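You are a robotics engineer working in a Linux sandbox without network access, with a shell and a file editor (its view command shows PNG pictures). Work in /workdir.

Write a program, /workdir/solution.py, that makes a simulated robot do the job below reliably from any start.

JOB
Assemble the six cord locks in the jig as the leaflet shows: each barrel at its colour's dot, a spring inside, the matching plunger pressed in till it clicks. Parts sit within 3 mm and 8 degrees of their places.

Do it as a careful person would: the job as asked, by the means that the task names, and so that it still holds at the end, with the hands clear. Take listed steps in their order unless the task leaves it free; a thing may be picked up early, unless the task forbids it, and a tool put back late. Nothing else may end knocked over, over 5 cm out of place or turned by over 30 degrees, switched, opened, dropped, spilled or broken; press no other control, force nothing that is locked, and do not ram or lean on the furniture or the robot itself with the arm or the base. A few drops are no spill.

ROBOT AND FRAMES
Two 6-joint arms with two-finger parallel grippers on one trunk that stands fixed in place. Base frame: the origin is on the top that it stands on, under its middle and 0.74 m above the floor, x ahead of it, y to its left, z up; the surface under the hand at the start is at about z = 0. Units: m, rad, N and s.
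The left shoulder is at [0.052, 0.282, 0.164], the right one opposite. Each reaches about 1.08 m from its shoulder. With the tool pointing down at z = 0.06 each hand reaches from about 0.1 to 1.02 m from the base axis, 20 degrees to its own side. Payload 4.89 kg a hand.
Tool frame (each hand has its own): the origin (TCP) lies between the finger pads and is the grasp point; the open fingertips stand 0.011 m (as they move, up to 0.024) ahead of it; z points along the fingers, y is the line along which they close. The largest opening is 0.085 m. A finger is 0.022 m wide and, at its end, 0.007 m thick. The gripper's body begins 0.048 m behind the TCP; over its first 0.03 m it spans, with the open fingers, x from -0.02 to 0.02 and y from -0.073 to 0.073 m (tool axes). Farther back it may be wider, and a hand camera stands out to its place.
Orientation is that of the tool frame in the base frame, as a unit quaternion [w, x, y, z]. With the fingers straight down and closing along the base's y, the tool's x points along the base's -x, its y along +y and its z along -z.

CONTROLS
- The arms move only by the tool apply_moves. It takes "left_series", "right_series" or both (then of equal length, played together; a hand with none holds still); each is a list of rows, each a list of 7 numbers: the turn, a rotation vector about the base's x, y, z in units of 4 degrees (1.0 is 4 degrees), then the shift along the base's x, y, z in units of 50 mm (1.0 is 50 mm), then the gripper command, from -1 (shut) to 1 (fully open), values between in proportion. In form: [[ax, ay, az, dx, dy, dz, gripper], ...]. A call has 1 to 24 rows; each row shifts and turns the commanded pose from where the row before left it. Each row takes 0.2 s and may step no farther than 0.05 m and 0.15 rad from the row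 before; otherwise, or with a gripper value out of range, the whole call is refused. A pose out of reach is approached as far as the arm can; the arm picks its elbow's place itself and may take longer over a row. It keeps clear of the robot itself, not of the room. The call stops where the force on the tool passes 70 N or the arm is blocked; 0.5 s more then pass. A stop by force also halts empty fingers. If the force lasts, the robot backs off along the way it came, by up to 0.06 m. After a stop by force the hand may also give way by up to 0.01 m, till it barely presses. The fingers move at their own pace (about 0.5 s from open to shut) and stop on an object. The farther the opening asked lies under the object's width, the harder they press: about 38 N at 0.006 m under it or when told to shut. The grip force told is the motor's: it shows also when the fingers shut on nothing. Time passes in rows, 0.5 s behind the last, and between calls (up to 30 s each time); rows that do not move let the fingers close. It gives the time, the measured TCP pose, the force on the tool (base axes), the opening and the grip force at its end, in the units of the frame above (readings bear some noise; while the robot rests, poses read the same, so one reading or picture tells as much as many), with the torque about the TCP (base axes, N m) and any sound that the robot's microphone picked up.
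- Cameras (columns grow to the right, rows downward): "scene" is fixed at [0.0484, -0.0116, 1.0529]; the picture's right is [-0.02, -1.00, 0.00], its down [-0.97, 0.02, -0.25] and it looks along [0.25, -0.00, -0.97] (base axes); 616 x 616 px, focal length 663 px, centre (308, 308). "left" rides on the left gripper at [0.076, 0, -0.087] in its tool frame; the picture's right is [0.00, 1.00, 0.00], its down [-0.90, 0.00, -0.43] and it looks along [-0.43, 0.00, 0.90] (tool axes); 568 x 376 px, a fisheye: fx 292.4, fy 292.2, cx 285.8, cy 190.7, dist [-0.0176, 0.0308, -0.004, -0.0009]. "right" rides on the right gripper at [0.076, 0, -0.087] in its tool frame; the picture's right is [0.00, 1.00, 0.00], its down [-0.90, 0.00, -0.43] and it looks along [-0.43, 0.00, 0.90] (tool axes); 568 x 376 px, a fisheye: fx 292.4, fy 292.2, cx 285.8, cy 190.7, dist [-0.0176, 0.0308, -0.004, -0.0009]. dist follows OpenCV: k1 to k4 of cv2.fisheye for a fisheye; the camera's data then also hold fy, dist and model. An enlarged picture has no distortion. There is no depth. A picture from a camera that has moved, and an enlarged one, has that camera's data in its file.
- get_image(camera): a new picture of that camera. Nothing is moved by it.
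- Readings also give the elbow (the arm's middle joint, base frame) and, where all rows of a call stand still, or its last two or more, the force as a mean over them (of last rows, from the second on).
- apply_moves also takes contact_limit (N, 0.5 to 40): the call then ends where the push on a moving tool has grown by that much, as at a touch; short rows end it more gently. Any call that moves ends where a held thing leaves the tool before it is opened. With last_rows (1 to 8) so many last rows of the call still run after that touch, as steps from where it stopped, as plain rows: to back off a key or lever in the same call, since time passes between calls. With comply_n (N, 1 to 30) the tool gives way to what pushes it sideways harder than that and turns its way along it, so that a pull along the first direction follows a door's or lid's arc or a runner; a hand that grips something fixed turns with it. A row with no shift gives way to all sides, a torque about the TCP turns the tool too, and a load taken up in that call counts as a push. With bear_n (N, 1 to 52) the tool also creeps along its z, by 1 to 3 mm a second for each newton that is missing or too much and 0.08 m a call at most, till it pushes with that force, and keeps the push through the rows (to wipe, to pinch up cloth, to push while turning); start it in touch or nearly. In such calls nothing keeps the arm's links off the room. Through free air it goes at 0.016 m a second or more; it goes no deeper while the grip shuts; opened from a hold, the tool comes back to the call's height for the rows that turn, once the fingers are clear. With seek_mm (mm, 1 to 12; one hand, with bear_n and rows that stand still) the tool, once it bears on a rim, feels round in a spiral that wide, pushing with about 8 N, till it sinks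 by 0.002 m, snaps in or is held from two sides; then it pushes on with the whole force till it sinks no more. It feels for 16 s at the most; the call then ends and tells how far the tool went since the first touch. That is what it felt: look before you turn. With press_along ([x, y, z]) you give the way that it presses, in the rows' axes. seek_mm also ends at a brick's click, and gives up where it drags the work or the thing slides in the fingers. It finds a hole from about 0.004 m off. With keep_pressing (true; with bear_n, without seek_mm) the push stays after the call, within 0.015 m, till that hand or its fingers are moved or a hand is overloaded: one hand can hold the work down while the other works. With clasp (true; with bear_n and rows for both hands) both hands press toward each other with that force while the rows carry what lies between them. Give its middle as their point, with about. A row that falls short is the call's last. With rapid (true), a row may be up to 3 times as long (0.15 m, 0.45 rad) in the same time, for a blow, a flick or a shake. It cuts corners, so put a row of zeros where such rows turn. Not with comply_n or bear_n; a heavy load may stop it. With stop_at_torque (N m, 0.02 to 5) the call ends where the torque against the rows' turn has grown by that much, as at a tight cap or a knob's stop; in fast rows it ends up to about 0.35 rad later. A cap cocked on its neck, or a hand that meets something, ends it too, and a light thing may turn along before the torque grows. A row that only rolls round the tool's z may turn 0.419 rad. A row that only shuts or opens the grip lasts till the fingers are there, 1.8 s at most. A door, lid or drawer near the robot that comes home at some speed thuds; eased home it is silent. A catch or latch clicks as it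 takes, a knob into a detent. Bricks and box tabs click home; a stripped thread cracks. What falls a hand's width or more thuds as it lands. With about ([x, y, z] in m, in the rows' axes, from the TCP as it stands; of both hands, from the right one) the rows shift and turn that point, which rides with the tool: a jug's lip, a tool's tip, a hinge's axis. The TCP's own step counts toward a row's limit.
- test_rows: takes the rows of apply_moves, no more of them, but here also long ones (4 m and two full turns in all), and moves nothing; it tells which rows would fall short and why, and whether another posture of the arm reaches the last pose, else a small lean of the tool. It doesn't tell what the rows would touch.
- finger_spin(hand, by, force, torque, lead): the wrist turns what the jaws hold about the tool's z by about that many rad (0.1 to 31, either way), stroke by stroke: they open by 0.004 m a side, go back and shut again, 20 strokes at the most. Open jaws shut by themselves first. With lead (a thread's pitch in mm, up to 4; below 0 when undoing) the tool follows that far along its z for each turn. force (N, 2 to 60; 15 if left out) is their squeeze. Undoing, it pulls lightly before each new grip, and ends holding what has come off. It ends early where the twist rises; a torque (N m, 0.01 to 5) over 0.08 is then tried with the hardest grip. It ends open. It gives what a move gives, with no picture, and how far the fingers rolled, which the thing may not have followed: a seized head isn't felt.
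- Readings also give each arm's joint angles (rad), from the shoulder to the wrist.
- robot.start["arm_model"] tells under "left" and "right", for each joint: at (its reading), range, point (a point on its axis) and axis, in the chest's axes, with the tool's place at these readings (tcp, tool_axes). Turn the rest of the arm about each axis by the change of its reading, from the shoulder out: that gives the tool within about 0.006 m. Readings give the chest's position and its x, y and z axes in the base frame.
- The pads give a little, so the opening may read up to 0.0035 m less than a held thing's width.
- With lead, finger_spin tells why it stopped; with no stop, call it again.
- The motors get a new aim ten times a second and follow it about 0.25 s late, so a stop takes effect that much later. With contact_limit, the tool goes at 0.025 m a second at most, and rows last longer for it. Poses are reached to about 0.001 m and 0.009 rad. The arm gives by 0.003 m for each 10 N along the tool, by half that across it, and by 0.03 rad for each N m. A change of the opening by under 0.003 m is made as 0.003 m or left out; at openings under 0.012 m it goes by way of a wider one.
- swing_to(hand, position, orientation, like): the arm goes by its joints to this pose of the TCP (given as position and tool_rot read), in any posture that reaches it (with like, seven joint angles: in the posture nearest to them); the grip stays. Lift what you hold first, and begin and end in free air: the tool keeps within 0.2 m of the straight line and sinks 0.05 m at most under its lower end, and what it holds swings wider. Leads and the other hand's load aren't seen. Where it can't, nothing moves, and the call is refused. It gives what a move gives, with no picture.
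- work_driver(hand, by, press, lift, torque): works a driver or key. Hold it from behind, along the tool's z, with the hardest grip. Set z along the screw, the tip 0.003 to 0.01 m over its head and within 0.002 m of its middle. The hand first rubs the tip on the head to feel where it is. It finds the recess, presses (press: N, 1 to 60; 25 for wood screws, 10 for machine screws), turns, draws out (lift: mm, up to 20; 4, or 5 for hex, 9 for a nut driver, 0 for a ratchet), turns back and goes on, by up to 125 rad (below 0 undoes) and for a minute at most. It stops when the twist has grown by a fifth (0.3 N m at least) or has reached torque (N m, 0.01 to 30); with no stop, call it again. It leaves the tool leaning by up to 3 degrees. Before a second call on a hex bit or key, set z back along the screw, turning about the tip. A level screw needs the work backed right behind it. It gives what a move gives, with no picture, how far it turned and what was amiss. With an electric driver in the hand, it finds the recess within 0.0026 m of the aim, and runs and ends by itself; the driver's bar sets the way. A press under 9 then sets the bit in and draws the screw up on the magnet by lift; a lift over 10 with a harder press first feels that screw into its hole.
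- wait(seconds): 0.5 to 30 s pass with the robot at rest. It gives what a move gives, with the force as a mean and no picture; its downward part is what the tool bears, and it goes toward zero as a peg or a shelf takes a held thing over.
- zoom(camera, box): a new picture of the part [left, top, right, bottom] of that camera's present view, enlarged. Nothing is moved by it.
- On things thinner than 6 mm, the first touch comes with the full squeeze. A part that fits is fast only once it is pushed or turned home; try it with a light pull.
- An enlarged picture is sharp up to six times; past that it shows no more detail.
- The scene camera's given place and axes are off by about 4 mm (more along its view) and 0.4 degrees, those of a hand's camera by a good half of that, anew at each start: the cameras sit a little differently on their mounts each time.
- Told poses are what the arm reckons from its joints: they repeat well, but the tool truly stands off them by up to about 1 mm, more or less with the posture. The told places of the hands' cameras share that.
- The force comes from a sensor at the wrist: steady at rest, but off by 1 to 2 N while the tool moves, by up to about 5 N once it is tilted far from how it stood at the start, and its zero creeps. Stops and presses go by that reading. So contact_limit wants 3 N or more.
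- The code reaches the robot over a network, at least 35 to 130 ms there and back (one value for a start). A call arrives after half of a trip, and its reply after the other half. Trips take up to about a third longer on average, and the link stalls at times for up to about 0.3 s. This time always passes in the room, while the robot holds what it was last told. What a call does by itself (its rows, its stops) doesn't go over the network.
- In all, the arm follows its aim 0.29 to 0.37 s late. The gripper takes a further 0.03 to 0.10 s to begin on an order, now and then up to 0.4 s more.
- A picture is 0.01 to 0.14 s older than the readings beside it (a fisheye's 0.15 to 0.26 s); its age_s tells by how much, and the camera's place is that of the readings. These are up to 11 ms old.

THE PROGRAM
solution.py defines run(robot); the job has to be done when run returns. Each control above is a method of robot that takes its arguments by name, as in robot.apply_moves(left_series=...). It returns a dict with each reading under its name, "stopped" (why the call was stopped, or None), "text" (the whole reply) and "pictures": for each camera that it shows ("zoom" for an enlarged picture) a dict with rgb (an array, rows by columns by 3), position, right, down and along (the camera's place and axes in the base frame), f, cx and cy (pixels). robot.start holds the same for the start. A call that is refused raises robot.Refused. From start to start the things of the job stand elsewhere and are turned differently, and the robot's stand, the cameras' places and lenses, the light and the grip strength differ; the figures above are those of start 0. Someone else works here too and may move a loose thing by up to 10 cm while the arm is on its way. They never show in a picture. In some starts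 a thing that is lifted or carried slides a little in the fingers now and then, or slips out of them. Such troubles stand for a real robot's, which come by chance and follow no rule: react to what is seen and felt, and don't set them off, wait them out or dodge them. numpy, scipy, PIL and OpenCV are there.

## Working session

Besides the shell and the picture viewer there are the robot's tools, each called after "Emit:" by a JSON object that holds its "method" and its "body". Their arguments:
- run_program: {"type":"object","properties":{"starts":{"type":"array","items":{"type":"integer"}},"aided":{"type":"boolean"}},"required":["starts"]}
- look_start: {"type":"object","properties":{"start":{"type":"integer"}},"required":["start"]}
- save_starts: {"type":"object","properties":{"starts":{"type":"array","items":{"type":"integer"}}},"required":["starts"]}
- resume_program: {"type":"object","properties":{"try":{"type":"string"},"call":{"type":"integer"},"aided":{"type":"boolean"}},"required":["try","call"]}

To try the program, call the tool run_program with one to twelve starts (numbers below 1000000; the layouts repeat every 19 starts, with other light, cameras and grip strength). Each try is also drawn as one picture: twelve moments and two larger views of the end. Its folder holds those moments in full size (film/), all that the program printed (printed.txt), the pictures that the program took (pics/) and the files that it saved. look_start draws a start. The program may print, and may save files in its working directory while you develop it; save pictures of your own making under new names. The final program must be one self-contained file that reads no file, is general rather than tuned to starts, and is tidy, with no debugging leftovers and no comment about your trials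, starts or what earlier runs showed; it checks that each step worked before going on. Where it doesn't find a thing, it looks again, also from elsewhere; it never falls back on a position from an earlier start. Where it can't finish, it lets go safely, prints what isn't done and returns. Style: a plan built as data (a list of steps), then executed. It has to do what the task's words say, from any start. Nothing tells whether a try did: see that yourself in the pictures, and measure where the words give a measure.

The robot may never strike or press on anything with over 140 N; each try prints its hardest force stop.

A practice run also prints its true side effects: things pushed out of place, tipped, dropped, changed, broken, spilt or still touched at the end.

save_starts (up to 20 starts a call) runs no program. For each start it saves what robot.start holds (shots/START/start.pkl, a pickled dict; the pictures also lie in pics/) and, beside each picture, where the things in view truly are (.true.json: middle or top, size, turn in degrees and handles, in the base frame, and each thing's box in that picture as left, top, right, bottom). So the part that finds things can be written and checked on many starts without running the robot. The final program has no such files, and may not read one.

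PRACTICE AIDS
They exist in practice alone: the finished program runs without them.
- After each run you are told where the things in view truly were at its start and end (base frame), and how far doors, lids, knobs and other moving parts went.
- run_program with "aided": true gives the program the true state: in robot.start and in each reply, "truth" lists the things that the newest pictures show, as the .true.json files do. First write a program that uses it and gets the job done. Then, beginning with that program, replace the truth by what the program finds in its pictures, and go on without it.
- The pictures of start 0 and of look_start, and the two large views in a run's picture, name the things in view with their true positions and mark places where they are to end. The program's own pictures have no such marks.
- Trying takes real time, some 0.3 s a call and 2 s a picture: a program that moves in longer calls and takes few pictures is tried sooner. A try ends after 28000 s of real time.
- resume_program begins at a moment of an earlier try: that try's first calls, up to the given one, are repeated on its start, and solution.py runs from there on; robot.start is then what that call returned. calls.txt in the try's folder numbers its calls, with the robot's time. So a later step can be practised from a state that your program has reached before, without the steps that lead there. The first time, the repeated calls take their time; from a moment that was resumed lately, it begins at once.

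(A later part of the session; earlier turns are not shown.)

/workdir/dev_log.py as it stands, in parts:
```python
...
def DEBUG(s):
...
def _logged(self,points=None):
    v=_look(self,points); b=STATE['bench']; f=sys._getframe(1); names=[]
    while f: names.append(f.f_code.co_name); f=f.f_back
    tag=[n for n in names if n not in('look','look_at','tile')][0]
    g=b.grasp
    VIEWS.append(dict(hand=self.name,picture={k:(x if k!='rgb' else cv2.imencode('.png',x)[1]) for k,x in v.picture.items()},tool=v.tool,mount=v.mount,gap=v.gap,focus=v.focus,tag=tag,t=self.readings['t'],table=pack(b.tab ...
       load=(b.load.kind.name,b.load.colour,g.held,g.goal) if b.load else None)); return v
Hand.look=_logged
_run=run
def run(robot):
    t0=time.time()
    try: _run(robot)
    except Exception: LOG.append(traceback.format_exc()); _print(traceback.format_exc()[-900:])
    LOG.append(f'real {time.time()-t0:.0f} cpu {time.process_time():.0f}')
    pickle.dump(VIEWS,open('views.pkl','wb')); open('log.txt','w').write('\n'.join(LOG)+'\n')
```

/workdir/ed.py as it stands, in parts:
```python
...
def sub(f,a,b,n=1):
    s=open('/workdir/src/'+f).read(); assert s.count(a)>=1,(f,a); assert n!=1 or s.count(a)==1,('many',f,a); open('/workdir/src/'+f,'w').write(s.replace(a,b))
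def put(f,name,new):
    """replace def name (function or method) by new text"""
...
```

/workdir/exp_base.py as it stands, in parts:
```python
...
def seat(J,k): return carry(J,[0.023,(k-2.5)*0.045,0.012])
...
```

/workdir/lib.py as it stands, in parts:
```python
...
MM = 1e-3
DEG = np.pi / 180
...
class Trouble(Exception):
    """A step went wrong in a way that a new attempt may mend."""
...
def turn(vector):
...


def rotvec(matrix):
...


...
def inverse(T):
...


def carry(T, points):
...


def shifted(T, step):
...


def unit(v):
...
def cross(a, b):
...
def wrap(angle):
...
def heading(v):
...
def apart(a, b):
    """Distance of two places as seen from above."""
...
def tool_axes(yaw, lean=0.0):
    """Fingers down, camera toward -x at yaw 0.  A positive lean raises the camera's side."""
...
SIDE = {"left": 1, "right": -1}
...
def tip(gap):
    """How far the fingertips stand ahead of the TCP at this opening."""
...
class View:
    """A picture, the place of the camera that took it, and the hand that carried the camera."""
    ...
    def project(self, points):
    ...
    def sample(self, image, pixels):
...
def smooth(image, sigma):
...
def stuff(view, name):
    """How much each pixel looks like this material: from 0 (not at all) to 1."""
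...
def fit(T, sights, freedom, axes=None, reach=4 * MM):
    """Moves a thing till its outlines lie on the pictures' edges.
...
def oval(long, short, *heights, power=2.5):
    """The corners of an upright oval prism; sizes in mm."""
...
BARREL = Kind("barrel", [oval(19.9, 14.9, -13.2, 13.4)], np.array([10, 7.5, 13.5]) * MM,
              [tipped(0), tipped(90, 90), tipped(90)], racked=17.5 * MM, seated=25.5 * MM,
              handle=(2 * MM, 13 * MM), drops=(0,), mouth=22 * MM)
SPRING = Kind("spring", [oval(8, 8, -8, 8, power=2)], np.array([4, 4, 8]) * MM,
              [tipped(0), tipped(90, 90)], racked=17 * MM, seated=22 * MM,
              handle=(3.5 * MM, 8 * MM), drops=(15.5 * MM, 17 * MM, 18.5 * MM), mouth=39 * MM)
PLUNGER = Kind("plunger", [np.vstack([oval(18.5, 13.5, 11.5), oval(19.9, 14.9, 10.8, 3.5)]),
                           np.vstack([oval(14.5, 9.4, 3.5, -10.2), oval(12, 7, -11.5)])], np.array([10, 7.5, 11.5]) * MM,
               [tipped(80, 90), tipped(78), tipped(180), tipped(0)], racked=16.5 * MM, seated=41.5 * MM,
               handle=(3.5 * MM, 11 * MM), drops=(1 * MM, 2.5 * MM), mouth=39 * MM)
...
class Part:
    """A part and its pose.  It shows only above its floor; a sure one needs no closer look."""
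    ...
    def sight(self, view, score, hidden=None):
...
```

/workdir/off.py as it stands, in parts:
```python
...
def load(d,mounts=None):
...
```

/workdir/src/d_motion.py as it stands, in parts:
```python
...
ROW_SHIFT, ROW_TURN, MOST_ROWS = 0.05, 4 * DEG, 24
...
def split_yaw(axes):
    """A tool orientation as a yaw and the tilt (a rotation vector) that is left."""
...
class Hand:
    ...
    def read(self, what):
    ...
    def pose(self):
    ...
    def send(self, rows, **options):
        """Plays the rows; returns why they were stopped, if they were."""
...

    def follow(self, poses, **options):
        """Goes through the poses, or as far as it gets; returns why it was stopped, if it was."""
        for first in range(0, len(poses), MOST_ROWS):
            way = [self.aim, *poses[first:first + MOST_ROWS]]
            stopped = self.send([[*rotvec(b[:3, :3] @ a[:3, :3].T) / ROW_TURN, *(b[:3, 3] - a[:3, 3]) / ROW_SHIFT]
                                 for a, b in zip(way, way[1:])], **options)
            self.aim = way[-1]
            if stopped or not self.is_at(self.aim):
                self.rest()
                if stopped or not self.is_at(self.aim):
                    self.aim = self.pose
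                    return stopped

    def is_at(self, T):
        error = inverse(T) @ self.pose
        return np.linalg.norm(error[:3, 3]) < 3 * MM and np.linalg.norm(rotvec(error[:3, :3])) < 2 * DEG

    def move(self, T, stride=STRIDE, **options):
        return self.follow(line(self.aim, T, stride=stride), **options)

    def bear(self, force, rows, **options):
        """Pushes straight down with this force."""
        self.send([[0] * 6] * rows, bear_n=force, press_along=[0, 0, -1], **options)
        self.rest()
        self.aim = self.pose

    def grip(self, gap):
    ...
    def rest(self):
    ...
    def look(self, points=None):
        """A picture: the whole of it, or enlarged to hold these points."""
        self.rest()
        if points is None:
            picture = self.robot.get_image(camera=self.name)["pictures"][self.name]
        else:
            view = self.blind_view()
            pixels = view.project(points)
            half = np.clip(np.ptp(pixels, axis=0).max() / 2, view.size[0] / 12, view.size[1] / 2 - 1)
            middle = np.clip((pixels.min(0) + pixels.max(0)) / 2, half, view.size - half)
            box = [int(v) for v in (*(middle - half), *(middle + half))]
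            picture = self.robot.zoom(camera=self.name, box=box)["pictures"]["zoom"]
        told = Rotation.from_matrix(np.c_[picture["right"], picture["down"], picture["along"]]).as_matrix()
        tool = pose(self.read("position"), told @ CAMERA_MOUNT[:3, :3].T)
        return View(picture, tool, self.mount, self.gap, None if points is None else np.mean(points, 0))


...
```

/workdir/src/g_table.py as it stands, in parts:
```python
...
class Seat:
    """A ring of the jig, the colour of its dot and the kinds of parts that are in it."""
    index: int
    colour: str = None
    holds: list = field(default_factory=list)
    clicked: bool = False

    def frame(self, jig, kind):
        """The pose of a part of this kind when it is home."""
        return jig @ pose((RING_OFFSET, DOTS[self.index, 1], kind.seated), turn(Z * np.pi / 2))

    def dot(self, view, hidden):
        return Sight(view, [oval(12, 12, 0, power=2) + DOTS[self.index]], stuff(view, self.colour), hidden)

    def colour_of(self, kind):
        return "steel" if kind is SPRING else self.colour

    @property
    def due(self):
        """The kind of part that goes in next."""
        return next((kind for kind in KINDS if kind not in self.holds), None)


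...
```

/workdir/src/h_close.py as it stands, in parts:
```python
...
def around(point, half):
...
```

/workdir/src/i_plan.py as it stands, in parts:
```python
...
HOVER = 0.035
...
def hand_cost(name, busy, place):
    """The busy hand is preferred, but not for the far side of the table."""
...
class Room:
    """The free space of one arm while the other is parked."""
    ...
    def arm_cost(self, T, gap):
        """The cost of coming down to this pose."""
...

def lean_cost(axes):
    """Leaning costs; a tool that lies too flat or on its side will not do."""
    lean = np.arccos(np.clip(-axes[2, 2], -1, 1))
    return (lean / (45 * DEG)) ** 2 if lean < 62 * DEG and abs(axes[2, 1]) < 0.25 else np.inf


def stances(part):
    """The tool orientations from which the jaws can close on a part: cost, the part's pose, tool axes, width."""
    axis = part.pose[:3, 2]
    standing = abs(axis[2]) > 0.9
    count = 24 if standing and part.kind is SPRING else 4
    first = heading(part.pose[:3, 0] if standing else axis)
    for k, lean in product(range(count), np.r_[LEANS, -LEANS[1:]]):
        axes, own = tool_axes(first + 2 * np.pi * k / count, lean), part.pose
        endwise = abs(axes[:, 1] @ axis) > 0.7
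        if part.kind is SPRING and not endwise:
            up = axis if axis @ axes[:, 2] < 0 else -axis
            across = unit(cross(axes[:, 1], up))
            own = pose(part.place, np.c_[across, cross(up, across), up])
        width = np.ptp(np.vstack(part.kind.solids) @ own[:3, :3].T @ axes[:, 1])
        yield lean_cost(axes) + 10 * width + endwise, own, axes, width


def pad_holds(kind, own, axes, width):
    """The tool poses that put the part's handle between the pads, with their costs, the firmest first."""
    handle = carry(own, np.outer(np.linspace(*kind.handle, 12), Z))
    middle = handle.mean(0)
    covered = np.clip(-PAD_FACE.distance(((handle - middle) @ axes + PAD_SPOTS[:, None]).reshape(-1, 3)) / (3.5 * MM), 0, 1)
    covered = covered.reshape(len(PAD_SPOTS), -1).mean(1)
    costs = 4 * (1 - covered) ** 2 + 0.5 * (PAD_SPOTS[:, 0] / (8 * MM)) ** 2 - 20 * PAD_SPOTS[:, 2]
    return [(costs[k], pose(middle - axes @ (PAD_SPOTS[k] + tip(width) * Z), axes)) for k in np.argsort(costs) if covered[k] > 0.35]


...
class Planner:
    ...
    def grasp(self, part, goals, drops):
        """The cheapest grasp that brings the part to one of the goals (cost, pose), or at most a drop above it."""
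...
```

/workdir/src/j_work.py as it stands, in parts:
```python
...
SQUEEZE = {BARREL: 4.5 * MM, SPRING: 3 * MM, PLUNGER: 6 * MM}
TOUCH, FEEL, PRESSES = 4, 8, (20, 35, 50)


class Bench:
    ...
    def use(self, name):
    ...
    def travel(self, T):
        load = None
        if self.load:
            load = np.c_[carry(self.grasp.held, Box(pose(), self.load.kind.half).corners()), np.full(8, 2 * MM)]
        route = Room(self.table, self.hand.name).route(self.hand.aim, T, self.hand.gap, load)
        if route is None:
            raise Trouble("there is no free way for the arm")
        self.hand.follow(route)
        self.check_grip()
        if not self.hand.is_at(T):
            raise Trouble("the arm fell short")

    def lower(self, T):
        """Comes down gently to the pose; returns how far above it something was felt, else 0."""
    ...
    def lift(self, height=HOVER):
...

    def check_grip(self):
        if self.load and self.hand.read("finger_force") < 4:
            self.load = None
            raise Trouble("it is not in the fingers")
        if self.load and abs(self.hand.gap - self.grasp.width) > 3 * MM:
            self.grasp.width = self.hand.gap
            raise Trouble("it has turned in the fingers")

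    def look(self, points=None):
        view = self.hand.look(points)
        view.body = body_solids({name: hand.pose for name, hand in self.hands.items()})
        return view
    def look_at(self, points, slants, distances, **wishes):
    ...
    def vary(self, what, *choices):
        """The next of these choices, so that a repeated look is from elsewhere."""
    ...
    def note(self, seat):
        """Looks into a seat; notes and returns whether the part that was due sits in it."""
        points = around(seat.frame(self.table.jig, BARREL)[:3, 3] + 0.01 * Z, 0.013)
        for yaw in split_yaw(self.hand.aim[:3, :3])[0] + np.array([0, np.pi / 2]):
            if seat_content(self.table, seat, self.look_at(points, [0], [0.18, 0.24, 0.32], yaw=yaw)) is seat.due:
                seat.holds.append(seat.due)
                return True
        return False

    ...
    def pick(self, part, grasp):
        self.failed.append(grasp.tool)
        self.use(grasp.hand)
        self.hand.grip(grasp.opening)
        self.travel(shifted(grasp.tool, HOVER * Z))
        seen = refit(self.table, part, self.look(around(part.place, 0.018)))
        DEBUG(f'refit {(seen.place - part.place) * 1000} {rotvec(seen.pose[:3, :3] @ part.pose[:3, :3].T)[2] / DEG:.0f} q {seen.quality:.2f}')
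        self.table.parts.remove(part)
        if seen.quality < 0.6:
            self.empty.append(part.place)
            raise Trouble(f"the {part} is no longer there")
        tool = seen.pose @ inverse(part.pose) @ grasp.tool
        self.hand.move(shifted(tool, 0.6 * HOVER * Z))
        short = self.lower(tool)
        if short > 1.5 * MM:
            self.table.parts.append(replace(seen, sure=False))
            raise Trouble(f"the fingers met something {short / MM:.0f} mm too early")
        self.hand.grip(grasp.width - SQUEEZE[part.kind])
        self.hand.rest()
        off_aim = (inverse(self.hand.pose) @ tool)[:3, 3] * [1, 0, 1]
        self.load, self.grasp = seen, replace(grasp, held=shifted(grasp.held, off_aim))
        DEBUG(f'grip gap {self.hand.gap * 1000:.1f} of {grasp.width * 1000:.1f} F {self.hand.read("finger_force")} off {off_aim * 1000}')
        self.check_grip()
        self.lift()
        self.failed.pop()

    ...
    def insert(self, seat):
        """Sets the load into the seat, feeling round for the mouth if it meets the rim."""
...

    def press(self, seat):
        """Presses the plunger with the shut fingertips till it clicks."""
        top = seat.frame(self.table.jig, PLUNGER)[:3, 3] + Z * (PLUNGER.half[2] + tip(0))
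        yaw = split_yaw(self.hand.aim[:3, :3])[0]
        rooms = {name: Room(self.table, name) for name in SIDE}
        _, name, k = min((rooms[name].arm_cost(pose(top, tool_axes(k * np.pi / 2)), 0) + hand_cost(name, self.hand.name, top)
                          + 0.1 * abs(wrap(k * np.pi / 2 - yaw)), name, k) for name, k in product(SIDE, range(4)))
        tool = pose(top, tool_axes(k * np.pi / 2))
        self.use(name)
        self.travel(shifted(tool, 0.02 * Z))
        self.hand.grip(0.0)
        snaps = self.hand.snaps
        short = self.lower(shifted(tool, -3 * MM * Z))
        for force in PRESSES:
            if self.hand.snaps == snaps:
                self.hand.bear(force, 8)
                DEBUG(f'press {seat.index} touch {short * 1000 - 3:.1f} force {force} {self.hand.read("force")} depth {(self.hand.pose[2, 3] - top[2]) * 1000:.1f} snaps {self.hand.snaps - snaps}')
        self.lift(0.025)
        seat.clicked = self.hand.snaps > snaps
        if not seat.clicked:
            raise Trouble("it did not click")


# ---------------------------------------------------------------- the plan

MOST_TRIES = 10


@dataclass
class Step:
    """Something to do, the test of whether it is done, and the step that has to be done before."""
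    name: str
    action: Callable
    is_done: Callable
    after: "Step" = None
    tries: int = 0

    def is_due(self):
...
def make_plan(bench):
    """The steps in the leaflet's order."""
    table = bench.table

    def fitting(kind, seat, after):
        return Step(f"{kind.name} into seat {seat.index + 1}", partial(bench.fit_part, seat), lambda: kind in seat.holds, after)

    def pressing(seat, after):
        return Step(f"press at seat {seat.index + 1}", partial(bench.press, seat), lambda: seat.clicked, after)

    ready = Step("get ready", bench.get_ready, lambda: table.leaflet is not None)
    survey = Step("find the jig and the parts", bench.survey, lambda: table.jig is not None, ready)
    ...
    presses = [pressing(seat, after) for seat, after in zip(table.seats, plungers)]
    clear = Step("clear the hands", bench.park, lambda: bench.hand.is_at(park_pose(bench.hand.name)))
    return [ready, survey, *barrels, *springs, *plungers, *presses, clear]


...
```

```bash
cd /workdir
cat > /tmp/e3.py <<'E'
import sys; sys.path.insert(0,'/workdir')
from ed import *
put('d_motion.py','follow','''
    def follow(self, poses, **options):
        """Goes through the poses, or as far as it gets; returns why it was stopped, if it was."""
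        for first in range(0, len(poses), MOST_ROWS):
            rows, aim = [], self.aim
            for T in poses[first:first + MOST_ROWS]:
                # The robot takes three decimals; what is rounded off goes into the next row.
                row = np.round([*rotvec(T[:3, :3] @ aim[:3, :3].T) / ROW_TURN, *(T[:3, 3] - aim[:3, 3]) / ROW_SHIFT], 3)
                aim = pose(aim[:3, 3] + row[3:] * ROW_SHIFT, turn(row[:3] * ROW_TURN) @ aim[:3, :3])
                rows.append(row)
            stopped = self.send(rows, **options)
            self.aim = self.pose if stopped else aim
            if not self.is_at(self.aim):
                self.rest()
            if stopped or not self.is_at(self.aim):
                self.aim = self.pose
                return stopped
''')
put('d_motion.py','bear','''
    def bear(self, force, rows, **options):
        """Pushes straight down with this force."""
        self.send([[0] * 6] * rows, bear_n=force, press_along=[0, 0, -1], **options)
        self.aim = self.pose
''')
sub('d_motion.py','''        return View(picture, tool, self.mount,''','''        drift = inverse(self.aim) @ tool
        self.aim = self.aim @ pose(drift[:3, 3] / 2, turn(rotvec(drift[:3, :3]) / 2))
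        return View(picture, tool, self.mount,''')
put('i_plan.py','lean_cost','''
def lean_cost(axes, most_roll=0.25):
    """Leaning costs; a tool that lies too flat or on its side will not do."""
    lean = np.arccos(np.clip(-axes[2, 2], -1, 1))
    return (lean / (45 * DEG)) ** 2 if lean < 62 * DEG and abs(axes[2, 1]) < most_roll else np.inf
''')
sub('i_plan.py','''        if part.kind is SPRING and not endwise:''','''        if endwise:
            axes = turn(cross(axes[:, 1], axis) * np.sign(axes[:, 1] @ axis)) @ axes
        elif part.kind is SPRING:''')
sub('i_plan.py','yield lean_cost(axes) + 10','yield lean_cost(axes, 0.6) + 10')
sub('i_plan.py','''    middle = handle.mean(0)
''','''    middle = handle.mean(0)
    middle -= axes[:, 1] * ((middle - own[:3, 3]) @ axes[:, 1])
''')
put('j_work.py','check_grip','''
    def check_grip(self):
        hand = self.hand
        if self.load and (hand.read("finger_force") < 12 or abs(hand.gap - self.grasp.width) > 1.2 * MM): DEBUG(f'weak gap {hand.gap * 1000:.1f} asked {hand.asked * 1000:.1f} F {hand.read("finger_force")}')
        if self.load and hand.read("finger_force") < 4 and hand.gap < hand.asked + MM:
            self.load = None
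            raise Trouble("it is not in the fingers")
        if self.load and abs(hand.gap - self.grasp.width) > 3 * MM:
            self.grasp.width = hand.gap
            raise Trouble("it has turned in the fingers")
''')
sub('j_work.py','''        self.travel(shifted(grasp.tool, HOVER * Z))
        seen''','''        up = unit(Z - grasp.tool[2, 1] * grasp.tool[:3, 1])
        self.travel(shifted(grasp.tool, HOVER * up))
        seen''')
sub('j_work.py','0.6 * HOVER * Z','0.6 * HOVER * up')
# top face as own function, straighten step
put('h_close.py','seat_content','''
def top_face(table, seat, kind, view):
    """The pose of a seated part from a view from straight above, how it is turned, and whether it is in its seat."""
    part = Part(kind, seat.colour, seat.frame(table.jig, kind), kind.seated + kind.half[2] - 2 * MM)
    T, share = fit(part.pose, [part.sight(view, stuff(view, seat.colour))], [2 * MM, 2 * MM, 0, 0, 0, 0.2], reach=3 * MM)
    skew = rotvec(T[:3, :3] @ part.pose[:3, :3].T)[2]
    DEBUG(f'top {kind.name} share {share:.2f} off {apart(T[:3, 3], part.place) * 1000:.1f} {skew / DEG:.1f}')
    return T, skew, share > 0.6 and apart(T[:3, 3], part.place) < 3 * MM and abs(skew) < 20 * DEG


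def seat_content(table, seat, view):
    """The topmost part that a view from straight above shows in a seat, if it sits there as it should."""
    barrel, _, in_place = top_face(table, seat, BARREL, view)
    rgb = smooth(view.rgb.astype(np.float32), 1.0)
    angle = np.linspace(0, 2 * np.pi, 48, endpoint=False)
    circle = np.c_[np.cos(angle), np.sin(angle), np.zeros(48)]

    def shade(points):
        return view.sample(rgb, view.project(carry(barrel, points)))

    rim, middle = np.median(shade(oval(18.4, 13.4, 13.4)), 0), np.median(shade(2.5 * MM * circle + 13.4 * MM * Z), 0)
    centres = np.array(list(product(np.arange(-4, 4.1, 0.4), np.arange(-2, 2.1, 0.4), [4.5]))) * MM
    inner, on, outer = (shade(centres[:, None] + radius * MM * circle)[..., np.argmin(rim)] for radius in (2.5, 3.6, 4.7))
    ring = np.max(np.mean(np.clip(on - np.maximum(inner, outer), -10, 10), 1))
    DEBUG(f'content {seat.index} {seat.colour} due {seat.due.name} dark {middle.max() / rim.max():.2f} ring {ring:.1f} rim {rim.max():.0f}')
    if middle.max() > 0.8 * rim.max():
        return PLUNGER if top_face(table, seat, PLUNGER, view)[2] else None
    return (SPRING if ring > 2 else BARREL) if in_place else None
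''')
sub('g_table.py','    clicked: bool = False\n','    clicked: bool = False\n    straight: bool = False\n')
put('j_work.py','note','''
    def look_into(self, seat, turned=0.0):
        points = around(seat.frame(self.table.jig, BARREL)[:3, 3] + 0.015 * Z, 0.013)
        return self.look_at(points, [0], [0.18, 0.24, 0.32], yaw=split_yaw(self.hand.aim[:3, :3])[0] + turned)

    def note(self, seat):
        """Looks into a seat; notes and returns whether the part that was due sits in it."""
        found = any(seat_content(self.table, seat, self.look_into(seat, turned)) is seat.due for turned in (0, np.pi / 2))
        if found:
            seat.holds.append(seat.due)
        return found
''')
sub('j_work.py','''    def press(self, seat):
        """Presses the plunger with the shut fingertips till it clicks."""
        top = seat.frame(self.table.jig, PLUNGER)[:3, 3] + Z * (PLUNGER.half[2] + tip(0))
        yaw = split_yaw(self.hand.aim[:3, :3])[0]
        rooms = {name: Room(self.table, name) for name in SIDE}
        _, name, k = min((rooms[name].arm_cost(pose(top, tool_axes(k * np.pi / 2)), 0) + hand_cost(name, self.hand.name, top)
                          + 0.1 * abs(wrap(k * np.pi / 2 - yaw)), name, k) for name, k in product(SIDE, range(4)))
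        tool = pose(top, tool_axes(k * np.pi / 2))
        self.use(name)
        self.travel(shifted(tool, 0.02 * Z))
        self.hand.grip(0.0)
''','''    def stand_over(self, tips, yaws, gap):
        """Brings a hand above the pose that puts its fingertips here, at one of the yaws; returns that pose."""
        rooms = {name: Room(self.table, name) for name in SIDE}
        now = split_yaw(self.hand.aim[:3, :3])[0]

        def cost(name, yaw):
            tool = pose(tips + tip(gap) * Z, tool_axes(yaw))
            return rooms[name].arm_cost(tool, gap) + hand_cost(name, self.hand.name, tips) + 0.1 * abs(wrap(yaw - now)), name, tool

        _, name, tool = min((cost(*choice) for choice in product(SIDE, yaws)), key=lambda option: option[0])
        self.use(name)
        self.hand.grip(gap)
        self.travel(shifted(tool, (0.07 - tips[2]) * Z))
        return tool

    def press(self, seat):
        """Presses the plunger with the shut fingertips till it clicks."""
        top = seat.frame(self.table.jig, PLUNGER)[:3, 3] + PLUNGER.half[2] * Z
        tool = self.stand_over(top, np.arange(4) * np.pi / 2, 0.0)
''')
sub('j_work.py','(self.hand.pose[2, 3] - top[2])','(self.hand.pose[2, 3] - tool[2, 3])')
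sub('j_work.py','''            raise Trouble("it did not click")
''','''            raise Trouble("it did not click")

    def straighten(self, seat):
        """Checks how the finished lock stands in the play of its ring, and turns it straight if need be."""
        head, skew, in_place = top_face(self.table, seat, PLUNGER, self.look_into(seat, self.vary(seat, 0, np.pi / 2)))
        if not in_place:
            raise Trouble("the lock does not show as it should")
        seat.straight = abs(skew) < MOST_SKEW
        if not seat.straight:
            width = 2 * PLUNGER.half[1]
            tool = self.stand_over(head[:3, 3] * [1, 1, 0] + 0.031 * Z, heading(head[:3, 0]) + np.array([0, np.pi]), width + 12 * MM)
            if self.lower(tool) < 3 * MM:
                self.hand.grip(width - SQUEEZE[BARREL])
                self.hand.move(pose(tool[:3, 3], turn(Z * -skew) @ tool[:3, :3]))
                self.hand.grip(width + 12 * MM)
            self.lift()
''')
sub('j_work.py','TOUCH, FEEL, PRESSES = 4, 8, (20, 35, 50)','TOUCH, FEEL, PRESSES = 4, 8, (20, 35, 50)\nMOST_SKEW = 3.5 * DEG')
sub('j_work.py','''    ready = Step(''','''    def checking(seat, after):
        return Step(f"straighten the lock in seat {seat.index + 1}", partial(bench.straighten, seat), lambda: seat.straight, after)

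    ready = Step(''')
sub('j_work.py','''    clear = Step(''','''    checks = [checking(seat, after) for seat, after in zip(table.seats, presses)]
    clear = Step(''')
sub('j_work.py','*presses, clear','*presses, *checks, clear')
s=open('/workdir/dev_log.py').read()
s=s.replace("""       load=(b.load.kind.name,b.load.colour,g.held,g.goal) if b.load else None)); return v""","""       load=(b.load.kind.name,b.load.colour,g.held,g.goal) if b.load else None))
    T=STATE.get('truth') or []
    if T and b.load:
        P=v.tool@g.held; t=min(T,key=lambda t:np.linalg.norm(t['centre']-P[:3,3]))
        DEBUG(f"TRUE held {t['name']} {(t['centre']-P[:3,3])*1000} tilt {t.get('tilt')} yaw {t.get('yaw')}")
    elif T and tag in('look_into',):
        DEBUG('TRUE '+'; '.join(f"{t['name']} {np.round(np.array(t['centre'])*1000).astype(int)} y{t.get('yaw')} t{t.get('tilt')}" for t in T if apart(t['centre'],v.focus)<0.012))
    return v""")
open('/workdir/dev_log.py','w').write(s)
E
python3 /tmp/e3.py; ./build.sh dev_log.py; time python3 t_plan.py 15 0 2>&1 | tail
```

```text
15
   p3R c4.4 75/0>90/0 o12 h-5,2.5 STAGE[ 250. -100.] r15,7 t2.4,0.0 @[320. -92.]
0
   p1R c5.8 120/10>45/10 o12 h-8,2.5 STAGE[ 430. -220.] r20,15 t3.0,0.1 @[ 359. -198.]
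real	0m13.977s
user	0m13.887s
sys	0m0.055s
```

Emit:
{"method": "run_program", "body": {"starts": [15,0], "aided": true}}

```text
start 15: the program ran to its end; ended at 850 s after 450 calls; force stops 0; side effects: none; picture: runs/021_start15/film.png
truly, at the start (base frame, m): red barrel middle [0.396, 0.375, 0.018], turned -87.0 degrees; small spring middle [0.156, 0.174, 0.008], turned 178.0 degrees; red barrel middle [0.355, 0.424, 0.018], turned -109.0 degrees; small spring middle [0.136, 0.009, 0.008], turned -89.0 degrees; blue barrel middle [0.348, 0.334, 0.018], turned -92.0 degrees; small spring middle [0.294, 0.135, 0.008], turned -37.0 degrees; blue barrel middle [0.4, 0.42, 0.018], turned -75.0 degrees; small spring middle [0.14, 0.071, 0.008], turned 54.0 degrees; yellow barrel middle [0.351, 0.379, 0.018], turned -101.0 degrees; small spring middle [0.18, -0.061, 0.008], turned -161.0 degrees; yellow barrel middle [0.393, 0.33, 0.018], turned -84.0 degrees; small spring middle [0.114, 0.061, 0.008], turned 16.0 degrees; red plunger middle [0.259, -0.231, 0.017], turned -98.0 degrees; red plunger middle [0.518, -0.207, 0.007], turned -112.0 degrees; blue plunger middle [0.322, -0.092, 0.008], turned 76.0 degrees; blue plunger middle [0.454, -0.214, 0.007], turned 164.0 degrees
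truly, at the end (base frame, m): red barrel middle [0.345, 0.183, 0.026], turned 89.0 degrees; red barrel middle [0.345, 0.137, 0.026], turned 91.0 degrees; blue barrel middle [0.345, 0.093, 0.026], turned 84.0 degrees; blue barrel middle [0.345, 0.048, 0.026], turned -92.0 degrees; yellow barrel middle [0.345, -0.043, 0.026], turned 86.0 degrees; yellow barrel middle [0.345, 0.003, 0.026], turned 90.0 degrees; red plunger middle [0.259, -0.231, 0.017], turned -98.0 degrees; red plunger middle [0.518, -0.207, 0.007], turned -112.0 degrees; blue plunger middle [0.322, -0.092, 0.008], turned 76.0 degrees; blue plunger middle [0.345, 0.048, 0.043], turned 84.0 degrees; yellow plunger middle [0.345, -0.043, 0.043], turned -96.0 degrees; yellow plunger middle [0.345, 0.003, 0.043], turned 87.0 degrees; plunger holder middle [0.282, -0.234, 0.008], turned -98.0 degrees; spring holder middle [0.245, 0.07, 0.007], turned -90.0 degrees; leaflet middle [0.59, 0.121, 0.133], turned -92.0 degrees
plunger into seat 3: the blue plunger cannot be gripped where it lies
plunger into seat 4: the blue plunger cannot be gripped where it lies
plunger into seat 4: the blue plunger cannot be gripped where it lies
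plunger into seat 4: the blue plunger cannot be gripped where it lies
plunger into seat 4: the blue plunger cannot be gripped where it lies
plunger into seat 4: the blue plunger cannot be gripped where it lies
plunger into seat 4: the blue plunger cannot be gripped where it lies
plunger into seat 4: the blue plunger cannot be gripped where it lies
plunger into seat 4: the blue plunger cannot be gripped where it lies
plunger into seat 4: the blue plunger cannot be gripped where it lies
                   ~~~~~~~~~~~~^^^^^^
  File "solution.py", line 1531, in inspect
    first = self.look_at(around(part.place, 0.018), **how)
  File "solution.py", line 1448, in look_at
    self.travel(T)
    ~~~~~~~~~~~^^^
  File "solution.py", line 1414, in travel
    self.hand.follow(route)
    ~~~~~~~~~~~~~~~~^^^^^^^
  File "solution.py", line 392, in follow
    stopped = self.send(rows, **options)
  File "solution.py", line 381, in send
    return self.take_in(self.robot.apply_moves(**{f"{self.name}_series": series}, **options))
                        ~~~~~~~~~~~~~~~~~~~~~~^^^^^^^^^^^^^^^^^^^^^^^^^^^^^^^^^^^^^^^^^^^^^^
  File "solution.py", line 1829, in f
    if STATE['calls']>MAXCALLS or STATE.get('troubles',0)>MAXTROUBLES: raise RuntimeError('dev guard')
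                                                                       ^^^^^^^^^^^^^^^^^^^^^^^^^^^^^^^
RuntimeError: dev guard

start 0: the program ran to its end; ended at 817 s after 587 calls; force stops 0; side effects: none; picture: runs/021_start0/film.png
truly, at the start (base frame, m): red barrel middle [0.256, 0.249, 0.018], turned -50.0 degrees; red barrel middle [0.194, 0.263, 0.018], turned -72.0 degrees; small spring middle [0.127, 0.002, 0.008], turned 114.0 degrees; blue barrel middle [0.242, 0.187, 0.018], turned -55.0 degrees; small spring middle [0.127, -0.085, 0.008], turned 10.0 degrees; blue barrel middle [0.232, 0.287, 0.018], turned -38.0 degrees; small spring middle [0.129, -0.116, 0.008], turned 62.0 degrees; yellow barrel middle [0.218, 0.225, 0.018], turned -64.0 degrees; small spring middle [0.149, -0.192, 0.008], turned -96.0 degrees; yellow barrel middle [0.28, 0.211, 0.018], turned -47.0 degrees; small spring middle [0.252, -0.215, 0.008], turned -161.0 degrees; red plunger middle [0.234, -0.277, 0.007], turned 139.0 degrees; red plunger middle [0.527, -0.317, 0.007], turned 27.0 degrees; blue plunger middle [0.312, -0.275, 0.017], turned -90.0 degrees; blue plunger middle [0.357, -0.32, 0.017], turned -90.0 degrees; yellow plunger middle [0.243, -0.333, 0.007], turned 93.0 degrees
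truly, at the end (base frame, m): red barrel middle [0.345, 0.083, 0.026], turned -90.0 degrees; red barrel middle [0.345, 0.038, 0.026], turned -89.0 degrees; blue barrel middle [0.345, -0.008, 0.026], turned 89.0 degrees; blue barrel middle [0.345, -0.052, 0.026], turned -90.0 degrees; yellow barrel middle [0.345, -0.097, 0.026], turned -90.0 degrees; yellow barrel middle [0.345, -0.142, 0.026], turned -90.0 degrees; red plunger middle [0.345, 0.038, 0.042], turned 93.0 degrees; red plunger middle [0.345, 0.083, 0.042], turned 89.0 degrees; blue plunger middle [0.345, -0.008, 0.042], turned -89.0 degrees; blue plunger middle [0.345, -0.052, 0.042], turned -91.0 degrees; yellow plunger middle [0.345, -0.142, 0.042], turned 92.0 degrees; yellow plunger middle [0.345, -0.097, 0.042], turned 93.0 degrees
spring into seat 1: the steel spring is no longer there
spring into seat 6: the steel spring cannot be gripped where it lies
spring into seat 6: the steel spring is not where it seemed to be
All six cord locks are assembled.
```

```bash
cd /workdir; cut -c1-190 runs/021_start0/log.txt | grep -v '^ ' | grep -v 'seat \[\|refit.*q [01].[089]\|grip gap\|top barrel\|content' | head -170
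```

```text
[8 v0 c6] mount [ 1.5 -0.2 -1.8] 0.88
[9 v2 c9] mount [ 2.3  0.5 -5.7] 0.82
[50 v14 c46] jig [-0.2  1.9  0. ] [321.4 -30.1   0. ] 0.2 1.00
[50 v14 c46] survey 10 views 18 parts racks 2 tray True lacking []
[50 v14 c46] yellow barrel for 0 at [279.7 212.3  17.2] left c0.3 -36/0>-90/0 
[68 v16 c59] TRUE held yellow barrel [0.3 0.2 0.1] tilt 0 yaw -89.0
[68 v16 c59] held [-0.  -0.   0.1] [ 0.   0.  -1.2] share 0.90
[72 v16 c62] lower short 0.0 of 10.0 at [-0.2  0.2  0.6]
[82 v17 c68] TRUE yellow barrel [ 345 -142   26] y-90.0 t0
[82 v17 c68] yellow barrel for 1 at [216.2 226.5  17.2] right c1.0 126/0>90/-0 
[104 v19 c82] TRUE held yellow barrel [ 0.6 -0.2  0.5] tilt 0 yaw -90.0
[104 v19 c82] held [-0.  -0.  -0.3] [0.  1.2 0.1] share 1.00
[108 v19 c85] lower short 7.1 of 10.0 at [0.  0.1 7.1]
[108 v19 c86] >> apply_moves heard=None stopped=stopped in row 2 (right hand): it sank and bears again, or is held from two sides
[115 v19 c86] sought at [ 0.1 -0.7 -0. ]
[120 v20 c91] TRUE yellow barrel [345 -98  26] y-90.0 t0
[120 v20 c91] blue barrel for 2 at [230.7 287.6  17.2] left c0.9 -36/10>-90/10 
[141 v22 c105] TRUE held blue barrel [-0.2  0.4  0.3] tilt 0 yaw -90.0
[141 v22 c105] held [-0.1 -0.   0. ] [ 0.  -0.7 -0.9] share 0.98
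[145 v22 c108] lower short 0.0 of 10.0 at [ 0.2 -0.2 -0.5]
[150 v23 c113] TRUE blue barrel [345 -52  26] y-90.0 t0
[150 v23 c113] blue barrel for 3 at [241.1 187.6  17.2] left c0.7 126/0>-90/0 
[176 v25 c128] TRUE held blue barrel [ 0.4 -0.1  1. ] tilt 0 yaw 90.0
[176 v25 c128] held [-0.2  0.  -0.2] [ 0.   0.3 -0.3] share 0.97
[180 v25 c131] lower short 0.0 of 10.0 at [ 0.5 -0.4  0.7]
[184 v26 c136] TRUE blue barrel [345  -8  26] y89.0 t0
[184 v26 c136] red barrel for 4 at [192.  264.3  17.2] left c1.1 -72/10>-90/10 
[202 v28 c149] TRUE held red barrel [0.1 0.7 0.8] tilt 0 yaw -89.0
[202 v28 c149] held [-0.2 -0.  -0. ] [ 0.  -0.6 -1. ] share 0.98
[205 v28 c152] lower short 0.0 of 10.0 at [-0.2  0.2  0.3]
[210 v29 c157] TRUE red barrel [345  38  26] y-90.0 t0
[210 v29 c157] red barrel for 5 at [254.7 250.6  17.2] left c0.8 -36/0>-90/0 
[226 v31 c170] TRUE held red barrel [0.1 0.3 0.7] tilt 0 yaw -90.0
[226 v31 c170] held [0.  0.1 0. ] [-0.   0.3  0.4] share 1.00
[231 v31 c173] lower short 0.0 of 10.0 at [0.5 0.1 0.5]
[235 v32 c178] TRUE red barrel [345  82  26] y-89.0 t0
[235 v32 c178] steel spring for 0 at [91.6 28.2  8. ] left c1.3 15/20>-90/20 
[243 v33 c182] !! spring into seat 1: the steel spring is no longer there
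[280 v43 c215] survey 10 views 13 parts racks 2 tray True lacking []
[280 v43 c215] steel spring for 0 at [ 128.4 -118.9    8. ] right c0.6 90/0>90/-0 
[300 v45 c228] TRUE held small spring [ 0.2  0.1 -0.1] tilt 1 yaw 63.0
[300 v45 c228] held [-0.5  0.  -0.5] [-0.   0.9  0. ] share 0.17
[304 v45 c231] lower short 0.0 of 8.0 at [ 0.1 -0.  -0.1]
[308 v46 c236] TRUE small spring [ 345 -142   22] y61.0 t0; yellow barrel [ 345 -142   26] y-90.0 t0
[308 v46 c236] steel spring for 1 at [126.7 -87.3   8. ] right c0.6 90/0>90/-0 
[324 v48 c249] TRUE held small spring [ 0.3 -0.2 -0.1] tilt 0 yaw 10.0
[324 v48 c249] held [ 0.1 -0.   0.2] [-0.  -0.5  0. ] share 0.33
[328 v48 c252] lower short 0.0 of 8.0 at [-0.6 -0.3  0.7]
[332 v49 c257] TRUE small spring [345 -98  22] y8.0 t0; yellow barrel [345 -98  26] y-90.0 t0
[332 v49 c257] steel spring for 2 at [ 251.  -217.5    8. ] right c0.8 90/0>90/-0 
[349 v51 c270] TRUE held small spring [-0.2 -0.3 -0.2] tilt 1 yaw -161.0
[349 v51 c270] held [ 0. -0.  0.] [ 0.  -0.2  0. ] share 0.28
[352 v51 c273] lower short 0.0 of 8.0 at [0.3 0.  0.5]
[357 v52 c278] TRUE blue barrel [345 -52  26] y-90.0 t0; small spring [345 -53  22] y-154.0 t0
[357 v52 c278] steel spring for 3 at [ 147.6 -194.7    8. ] right c0.9 90/10>90/10 
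[373 v54 c291] TRUE held small spring [0.4 0.  0.3] tilt 1 yaw -96.0
[373 v54 c291] held [0.1 0.  0. ] [-0.   0.5  0.1] share 0.30
[377 v54 c294] lower short 0.0 of 8.0 at [0.2 0.3 0.2]
[382 v55 c299] TRUE blue barrel [345  -8  26] y89.0 t0; small spring [345  -7  22] y-90.0 t0
[382 v55 c299] steel spring for 4 at [125.1   2.2   8. ] right c1.1 135/-10>90/-10 
[398 v57 c312] TRUE held small spring [-0.1  0.8 -0.6] tilt 1 yaw 70.0
[398 v57 c312] held [-0.1  0.1 -0.3] [-0.   0.8  0.1] share 0.53
[402 v57 c315] lower short 0.0 of 8.0 at [-0.1 -0.1  0.4]
[407 v58 c320] TRUE red barrel [345  38  26] y-90.0 t0; small spring [345  38  22] y76.0 t0
[407 v58 c320] !! spring into seat 6: the steel spring cannot be gripped where it lies
[444 v60 c326] inspect steel spring -> steel spring [ 363.8 -181.1    4. ] axis [ 9.8 -2.  -0. ] x [2.  9.8 0.1] q 0.31
[444 v60 c326] !! spring into seat 6: the steel spring is not where it seemed to be
[454 v62 c332] inspect steel spring -> steel spring [92.7 30.9  7.9] axis [-0.  0. 10.] x [ 9.4 -3.4  0. ] q 0.83
[454 v62 c332] steel spring for 5 at [92.7 30.9  7.9] right c1.6 55/20>90/20 
[475 v64 c346] TRUE held small spring [-0.2 -0.2  0.5] tilt 1 yaw 1.0
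[475 v64 c346] held [-0.2  0.  -0.3] [-0.   1.5 -0.2] share 0.27
[479 v64 c349] lower short 0.0 of 8.0 at [-0.1  0.5  0.6]
[483 v65 c354] TRUE red barrel [345  82  26] y-89.0 t0; small spring [345  82  22] y0.0 t0
[492 v67 c360] inspect yellow plunger -> yellow plunger [ 243.5 -332.4    7.2] axis [9.8 0.3 1.8] x [-0.5  9.9  1.5] q 0.98
[492 v67 c360] yellow plunger for 0 at [ 243.5 -332.4    7.2] right c2.3 2/40>-8/-40 
[512 v69 c373] TRUE held yellow plunger [ 0.7 -0.1 -0.2] tilt 0 yaw 90.0
[512 v69 c373] held [ 0.3 -0.1  0. ] [0.  0.8 0.1] share 0.98
[516 v69 c376] lower short 0.0 of 6.5 at [-0.4 -0.3  0.4]
[521 v70 c381] TRUE yellow barrel [ 345 -143   26] y-90.0 t0; yellow plunger [ 345 -143   43] y92.0 t0
[521 v70 c381] top plunger share 1.00 off 0.4 2.7
[528 v72 c387] inspect yellow plunger -> yellow plunger [ 357.6 -196.9    8.8] axis [ 8.9  4.4 -1.4] x [-4.3  9.   0.8] q 0.94
[528 v72 c387] yellow plunger for 1 at [ 357.6 -196.9    8.8] right c4.9 116/-0>45/-0 STAGE
[564 v75 c409] inspect yellow plunger -> yellow plunger [ 427.4 -217.8    6.6] axis [ 6.9 -7.   1.7] x [7.  7.1 0.9] q 0.96
[564 v75 c409] yellow plunger for 1 at [ 427.4 -217.8    6.6] right c2.1 -45/40>-5/-40 
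[586 v77 c423] TRUE held yellow plunger [-0.3 -0.3  0.2] tilt 0 yaw 93.0
[586 v77 c423] held [ 0.2 -0.1 -0.1] [ 0.   0.6 -0.8] share 0.94
[590 v77 c426] lower short 0.0 of 8.0 at [ 0.2 -0.3  0.2]
[595 v78 c431] TRUE yellow barrel [345 -98  26] y-90.0 t0; yellow plunger [345 -98  43] y93.0 t0
[595 v78 c431] top plunger share 1.00 off 0.7 2.9
[595 v78 c431] blue plunger for 2 at [ 356.5 -322.5   16.5] right c0.5 90/0>90/-0 
[612 v80 c444] TRUE held blue plunger [-0.1  0.   0.2] tilt 0 yaw -80.0
[612 v80 c444] held [ 0.2 -0.3  0.1] [ 0.   0.6 -1.6] share 0.88
[616 v80 c447] lower short 4.6 of 8.0 at [0.6 0.  4.6]
[634 v80 c448] sought at [-5.5 -1.2 -4.1]
[640 v81 c454] TRUE blue barrel [345 -52  26] y-90.0 t0; blue plunger [345 -52  43] y-91.0 t0
[640 v81 c454] top plunger share 1.00 off 0.8 -0.5
[640 v81 c454] blue plunger for 3 at [ 311.8 -277.2   16.5] right c0.4 90/0>90/-0 
[657 v83 c467] TRUE held blue plunger [ 0.1 -0.   0.5] tilt 0 yaw -89.0
[657 v83 c467] held [ 0. -0.  0.] [0.  0.2 0.1] share 0.94
[660 v83 c470] lower short 0.0 of 8.0 at [-0.5 -0.3  0.5]
[665 v84 c475] TRUE blue barrel [345  -8  26] y89.0 t0; blue plunger [345  -8  43] y-89.0 t0
[665 v84 c475] top plunger share 0.94 off 0.8 1.4
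[673 v86 c481] inspect red plunger -> red plunger [ 234.5 -276.4    7.4] axis [6.6 7.3 1.8] x [-7.5  6.5  0.8] q 0.96
[673 v86 c481] red plunger for 4 at [ 234.5 -276.4    7.4] right c2.3 48/40>-5/-40 
[692 v88 c494] TRUE held red plunger [ 1.   0.6 -0.5] tilt 0 yaw 92.0
[692 v88 c494] held [ 0.3 -0.1  0.2] [ 0.   0.  -0.6] share 0.90
[696 v88 c497] lower short 0.0 of 6.5 at [ 0.  -0.2 -0.2]
[701 v89 c502] TRUE red barrel [345  37  26] y-89.0 t0; red plunger [345  37  43] y93.0 t0
[701 v89 c502] top plunger share 1.00 off 1.2 3.3
[711 v91 c508] inspect red plunger -> red plunger [ 526.9 -316.6    6.7] axis [ 4.7 -8.6  1.8] x [ 8.8  4.5 -1.5] q 0.94
[711 v91 c508] red plunger for 5 at [ 526.9 -316.6    6.7] right c2.1 -61/40>9/-40 
[729 v93 c521] TRUE held red plunger [0.2 0.7 0.1] tilt 1 yaw 88.0
[729 v93 c521] held [ 0.2 -0.  -0. ] [-0.  -0.3  1.8] share 0.93
[733 v93 c524] lower short 0.0 of 8.0 at [ 0.5 -0.2  0.5]
[738 v94 c529] TRUE red barrel [345  82  26] y-90.0 t0; red plunger [346  82  43] y89.0 t0
[738 v94 c529] top plunger share 1.00 off 1.6 0.0
[745 v94 c534] >> apply_moves heard=snap stopped=
[747 v94 c534] press 0 touch 1.0 force 20 [-3.3, -0.3, 20.6] depth -0.8 snaps 1
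[754 v94 c540] >> apply_moves heard=snap stopped=
[756 v94 c540] press 1 touch 1.0 force 20 [-2.7, -0.3, 18.8] depth -0.9 snaps 1
[763 v94 c546] >> apply_moves heard=snap stopped=
[765 v94 c546] press 2 touch 1.2 force 20 [-1.7, -1.4, 20.1] depth -0.9 snaps 1
[771 v94 c552] >> apply_moves heard=snap stopped=
[774 v94 c552] press 3 touch 0.9 force 20 [-2.3, -0.2, 19.4] depth -0.7 snaps 1
[782 v94 c558] press 4 touch 1.0 force 20 [-1.7, 0.1, 19.3] depth -0.0 snaps 0
[782 v94 c559] >> apply_moves heard=snap stopped=
[785 v94 c559] press 4 touch 1.0 force 35 [-4.7, -1.7, 35.2] depth -1.1 snaps 1
[793 v94 c565] press 5 touch 1.0 force 20 [-1.6, -0.5, 21.2] depth 0.1 snaps 0
[793 v94 c566] >> apply_moves heard=snap stopped=
[796 v94 c566] press 5 touch 1.0 force 35 [-4.3, -2.3, 35.1] depth -1.3 snaps 1
[801 v95 c571] TRUE yellow barrel [ 345 -142   26] y-90.0 t0; yellow plunger [ 345 -142   42] y92.0 t0
[801 v95 c571] top plunger share 0.97 off 0.5 2.6
[803 v96 c574] TRUE yellow barrel [345 -97  26] y-90.0 t0; yellow plunger [345 -97  42] y93.0 t0
[803 v96 c574] top plunger share 0.96 off 0.6 3.4
[806 v97 c577] TRUE blue barrel [345 -52  26] y-90.0 t0; blue plunger [345 -52  42] y-91.0 t0
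[806 v97 c577] top plunger share 0.82 off 0.7 0.3
[808 v98 c580] TRUE blue barrel [345  -8  26] y89.0 t0; blue plunger [345  -8  42] y-89.0 t0
[808 v98 c580] top plunger share 0.76 off 1.0 2.3
[811 v99 c583] TRUE red barrel [345  38  26] y-89.0 t0; red plunger [345  38  42] y93.0 t0
[811 v99 c583] top plunger share 1.00 off 1.0 3.2
[813 v100 c586] TRUE red barrel [345  83  26] y-90.0 t0; red plunger [345  83  42] y89.0 t0
[813 v100 c586] top plunger share 0.99 off 1.2 0.2
[817 v100 c587] !! All six cord locks are assembled.
real 905 cpu 318
```

```bash
cd /workdir && cut -c1-190 runs/021_start15/log.txt | grep 'TRUE\|weak\|>>\|sought\|inspect\|real\|top plunger' | head -70
```

```text
[77 v16 c60] TRUE held yellow barrel [0.1 0.7 0.4] tilt 0 yaw 81.0
[81 v16 c64] >> apply_moves heard=None stopped=stopped in row 2 (left hand): it sank and bears again, or is held from two sides
[88 v16 c64] sought at [ 0.7 -1.1  0.1]
[92 v17 c69] TRUE yellow barrel [345 -43  26] y86.0 t0
[120 v19 c84] TRUE held yellow barrel [ 0.2 -0.   0.9] tilt 0 yaw 89.0
[129 v20 c92] TRUE yellow barrel [345   3  26] y90.0 t0
[149 v22 c105] TRUE held blue barrel [0.6 0.7 0. ] tilt 0 yaw -90.0
[158 v23 c113] TRUE blue barrel [345  48  26] y-91.0 t0
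[184 v25 c128] TRUE held blue barrel [ 0.8  0.8 -0. ] tilt 0 yaw 80.0
[188 v25 c132] >> apply_moves heard=None stopped=stopped in row 2 (left hand): it sank and bears again, or is held from two sides
[194 v25 c132] sought at [ 0.7  0.1 -0.3]
[198 v26 c137] TRUE blue barrel [345  93  26] y84.0 t0
[222 v28 c151] TRUE held red barrel [ 0.4 -0.1  0.4] tilt 0 yaw 90.0
[231 v29 c159] TRUE red barrel [345 137  26] y91.0 t0
[257 v31 c174] TRUE held red barrel [0.6 0.8 0.9] tilt 0 yaw 89.0
[266 v32 c182] TRUE red barrel [345 183  26] y89.0 t0
[291 v34 c197] TRUE held small spring [ 0.3  0.2 -0.4] tilt 1 yaw -126.0
[300 v35 c205] TRUE small spring [345 -43  22] y-145.0 t0; yellow barrel [345 -43  26] y86.0 t0
[318 v37 c218] TRUE held small spring [ 0.1 -0.7 -0.6] tilt 0 yaw 178.0
[326 v38 c226] TRUE small spring [345   3  22] y178.0 t0; yellow barrel [345   3  26] y90.0 t0
[345 v40 c239] TRUE held small spring [ 0.1  0.1 -0.2] tilt 1 yaw -98.0
[354 v41 c247] TRUE small spring [345  48  22] y-113.0 t0; blue barrel [345  48  26] y-91.0 t0
[371 v43 c260] TRUE held small spring [ 0.7 -0.4 -0.5] tilt 0 yaw 16.0
[379 v44 c268] TRUE blue barrel [345  93  26] y84.0 t0; small spring [345  93  22] y17.0 t0
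[397 v46 c281] TRUE held small spring [ 0.6 -0.5 -1. ] tilt 0 yaw -44.0
[406 v47 c289] TRUE red barrel [345 137  26] y91.0 t0; small spring [345 137  22] y-45.0 t0
[429 v49 c303] TRUE held small spring [ 0.2 -0.6  0.1] tilt 1 yaw -161.0
[444 v50 c312] TRUE red barrel [345 183  26] y89.0 t0; small spring [345 183  22] y-178.0 t0
[465 v52 c326] TRUE held yellow barrel [  0.8  -0.5 -50.9] tilt 0 yaw 86.0
[473 v53 c334] TRUE small spring [345 -43  22] y-145.0 t0; yellow barrel [345 -43  26] y86.0 t0
[473 v53 c334] top plunger share 1.00 off 0.5 -4.4
[480 v55 c340] inspect yellow plunger -> yellow plunger [402.  -46.5   7.1] axis [8.4 5.1 1.7] x [-5.   8.6 -1.2] q 0.97
[501 v57 c353] TRUE held yellow barrel [  1.4   0.2 -51.5] tilt 0 yaw 90.0
[510 v58 c361] TRUE small spring [345   3  22] y178.0 t0; yellow barrel [345   3  26] y90.0 t0
[510 v58 c361] top plunger share 1.00 off 0.6 -2.4
[518 v60 c367] inspect blue plunger -> blue plunger [321.7 -91.5   9. ] axis [ 9.  -2.7  3.4] x [2.5 9.6 1.2] q 0.93
[554 v62 c374] inspect blue plunger -> blue plunger [ 454.6 -214.3    6.7] axis [2.5 9.5 1.7] x [-9.6  2.6 -0.5] q 0.97
[577 v64 c388] TRUE held blue plunger [-0.5  0.5 -0.6] tilt 2 yaw 81.0
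[587 v65 c396] TRUE small spring [345  48  22] y-114.0 t0; blue barrel [345  48  26] y-92.0 t0; blue plunger [345  48  43] y84.0 t0
[587 v65 c396] top plunger share 1.00 off 1.2 -5.2
[595 v67 c402] inspect blue plunger -> blue plunger [322.7 -91.4   8. ] axis [ 9.  -2.8  3.3] x [2.7 9.6 0.8] q 0.91
[626 v69 c408] inspect blue plunger -> blue plunger [322.7 -91.8   8.3] axis [ 9.  -2.6  3.6] x [2.4 9.7 1. ] q 0.91
[658 v71 c414] inspect blue plunger -> blue plunger [322.6 -91.6   8.6] axis [ 9.  -2.8  3.3] x [2.6 9.6 1.1] q 0.93
[691 v73 c420] inspect blue plunger -> blue plunger [322.5 -91.6   8.4] axis [ 9.  -2.7  3.4] x [2.5 9.6 1. ] q 0.92
[725 v75 c426] inspect blue plunger -> blue plunger [322.5 -91.8   8.7] axis [ 9.  -2.7  3.5] x [2.5 9.6 1.1] q 0.92
[757 v77 c432] inspect blue plunger -> blue plunger [322.5 -91.6   8.4] axis [ 9.  -2.7  3.4] x [2.5 9.6 1. ] q 0.92
[788 v79 c438] inspect blue plunger -> blue plunger [322.6 -91.7   8.9] axis [ 9.  -2.8  3.4] x [2.6 9.6 1. ] q 0.92
[819 v81 c444] inspect blue plunger -> blue plunger [322.6 -91.6   8.3] axis [ 9.  -2.7  3.4] x [2.5 9.6 1.1] q 0.92
[849 v83 c450] inspect blue plunger -> blue plunger [322.6 -91.4   8.3] axis [ 9.  -2.8  3.3] x [2.6 9.6 1. ] q 0.93
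    part = part if part.sure and not mishaps(part) else self.inspect(part)
  File "solution.py", line 1531, in inspect
real 790 cpu 248
```

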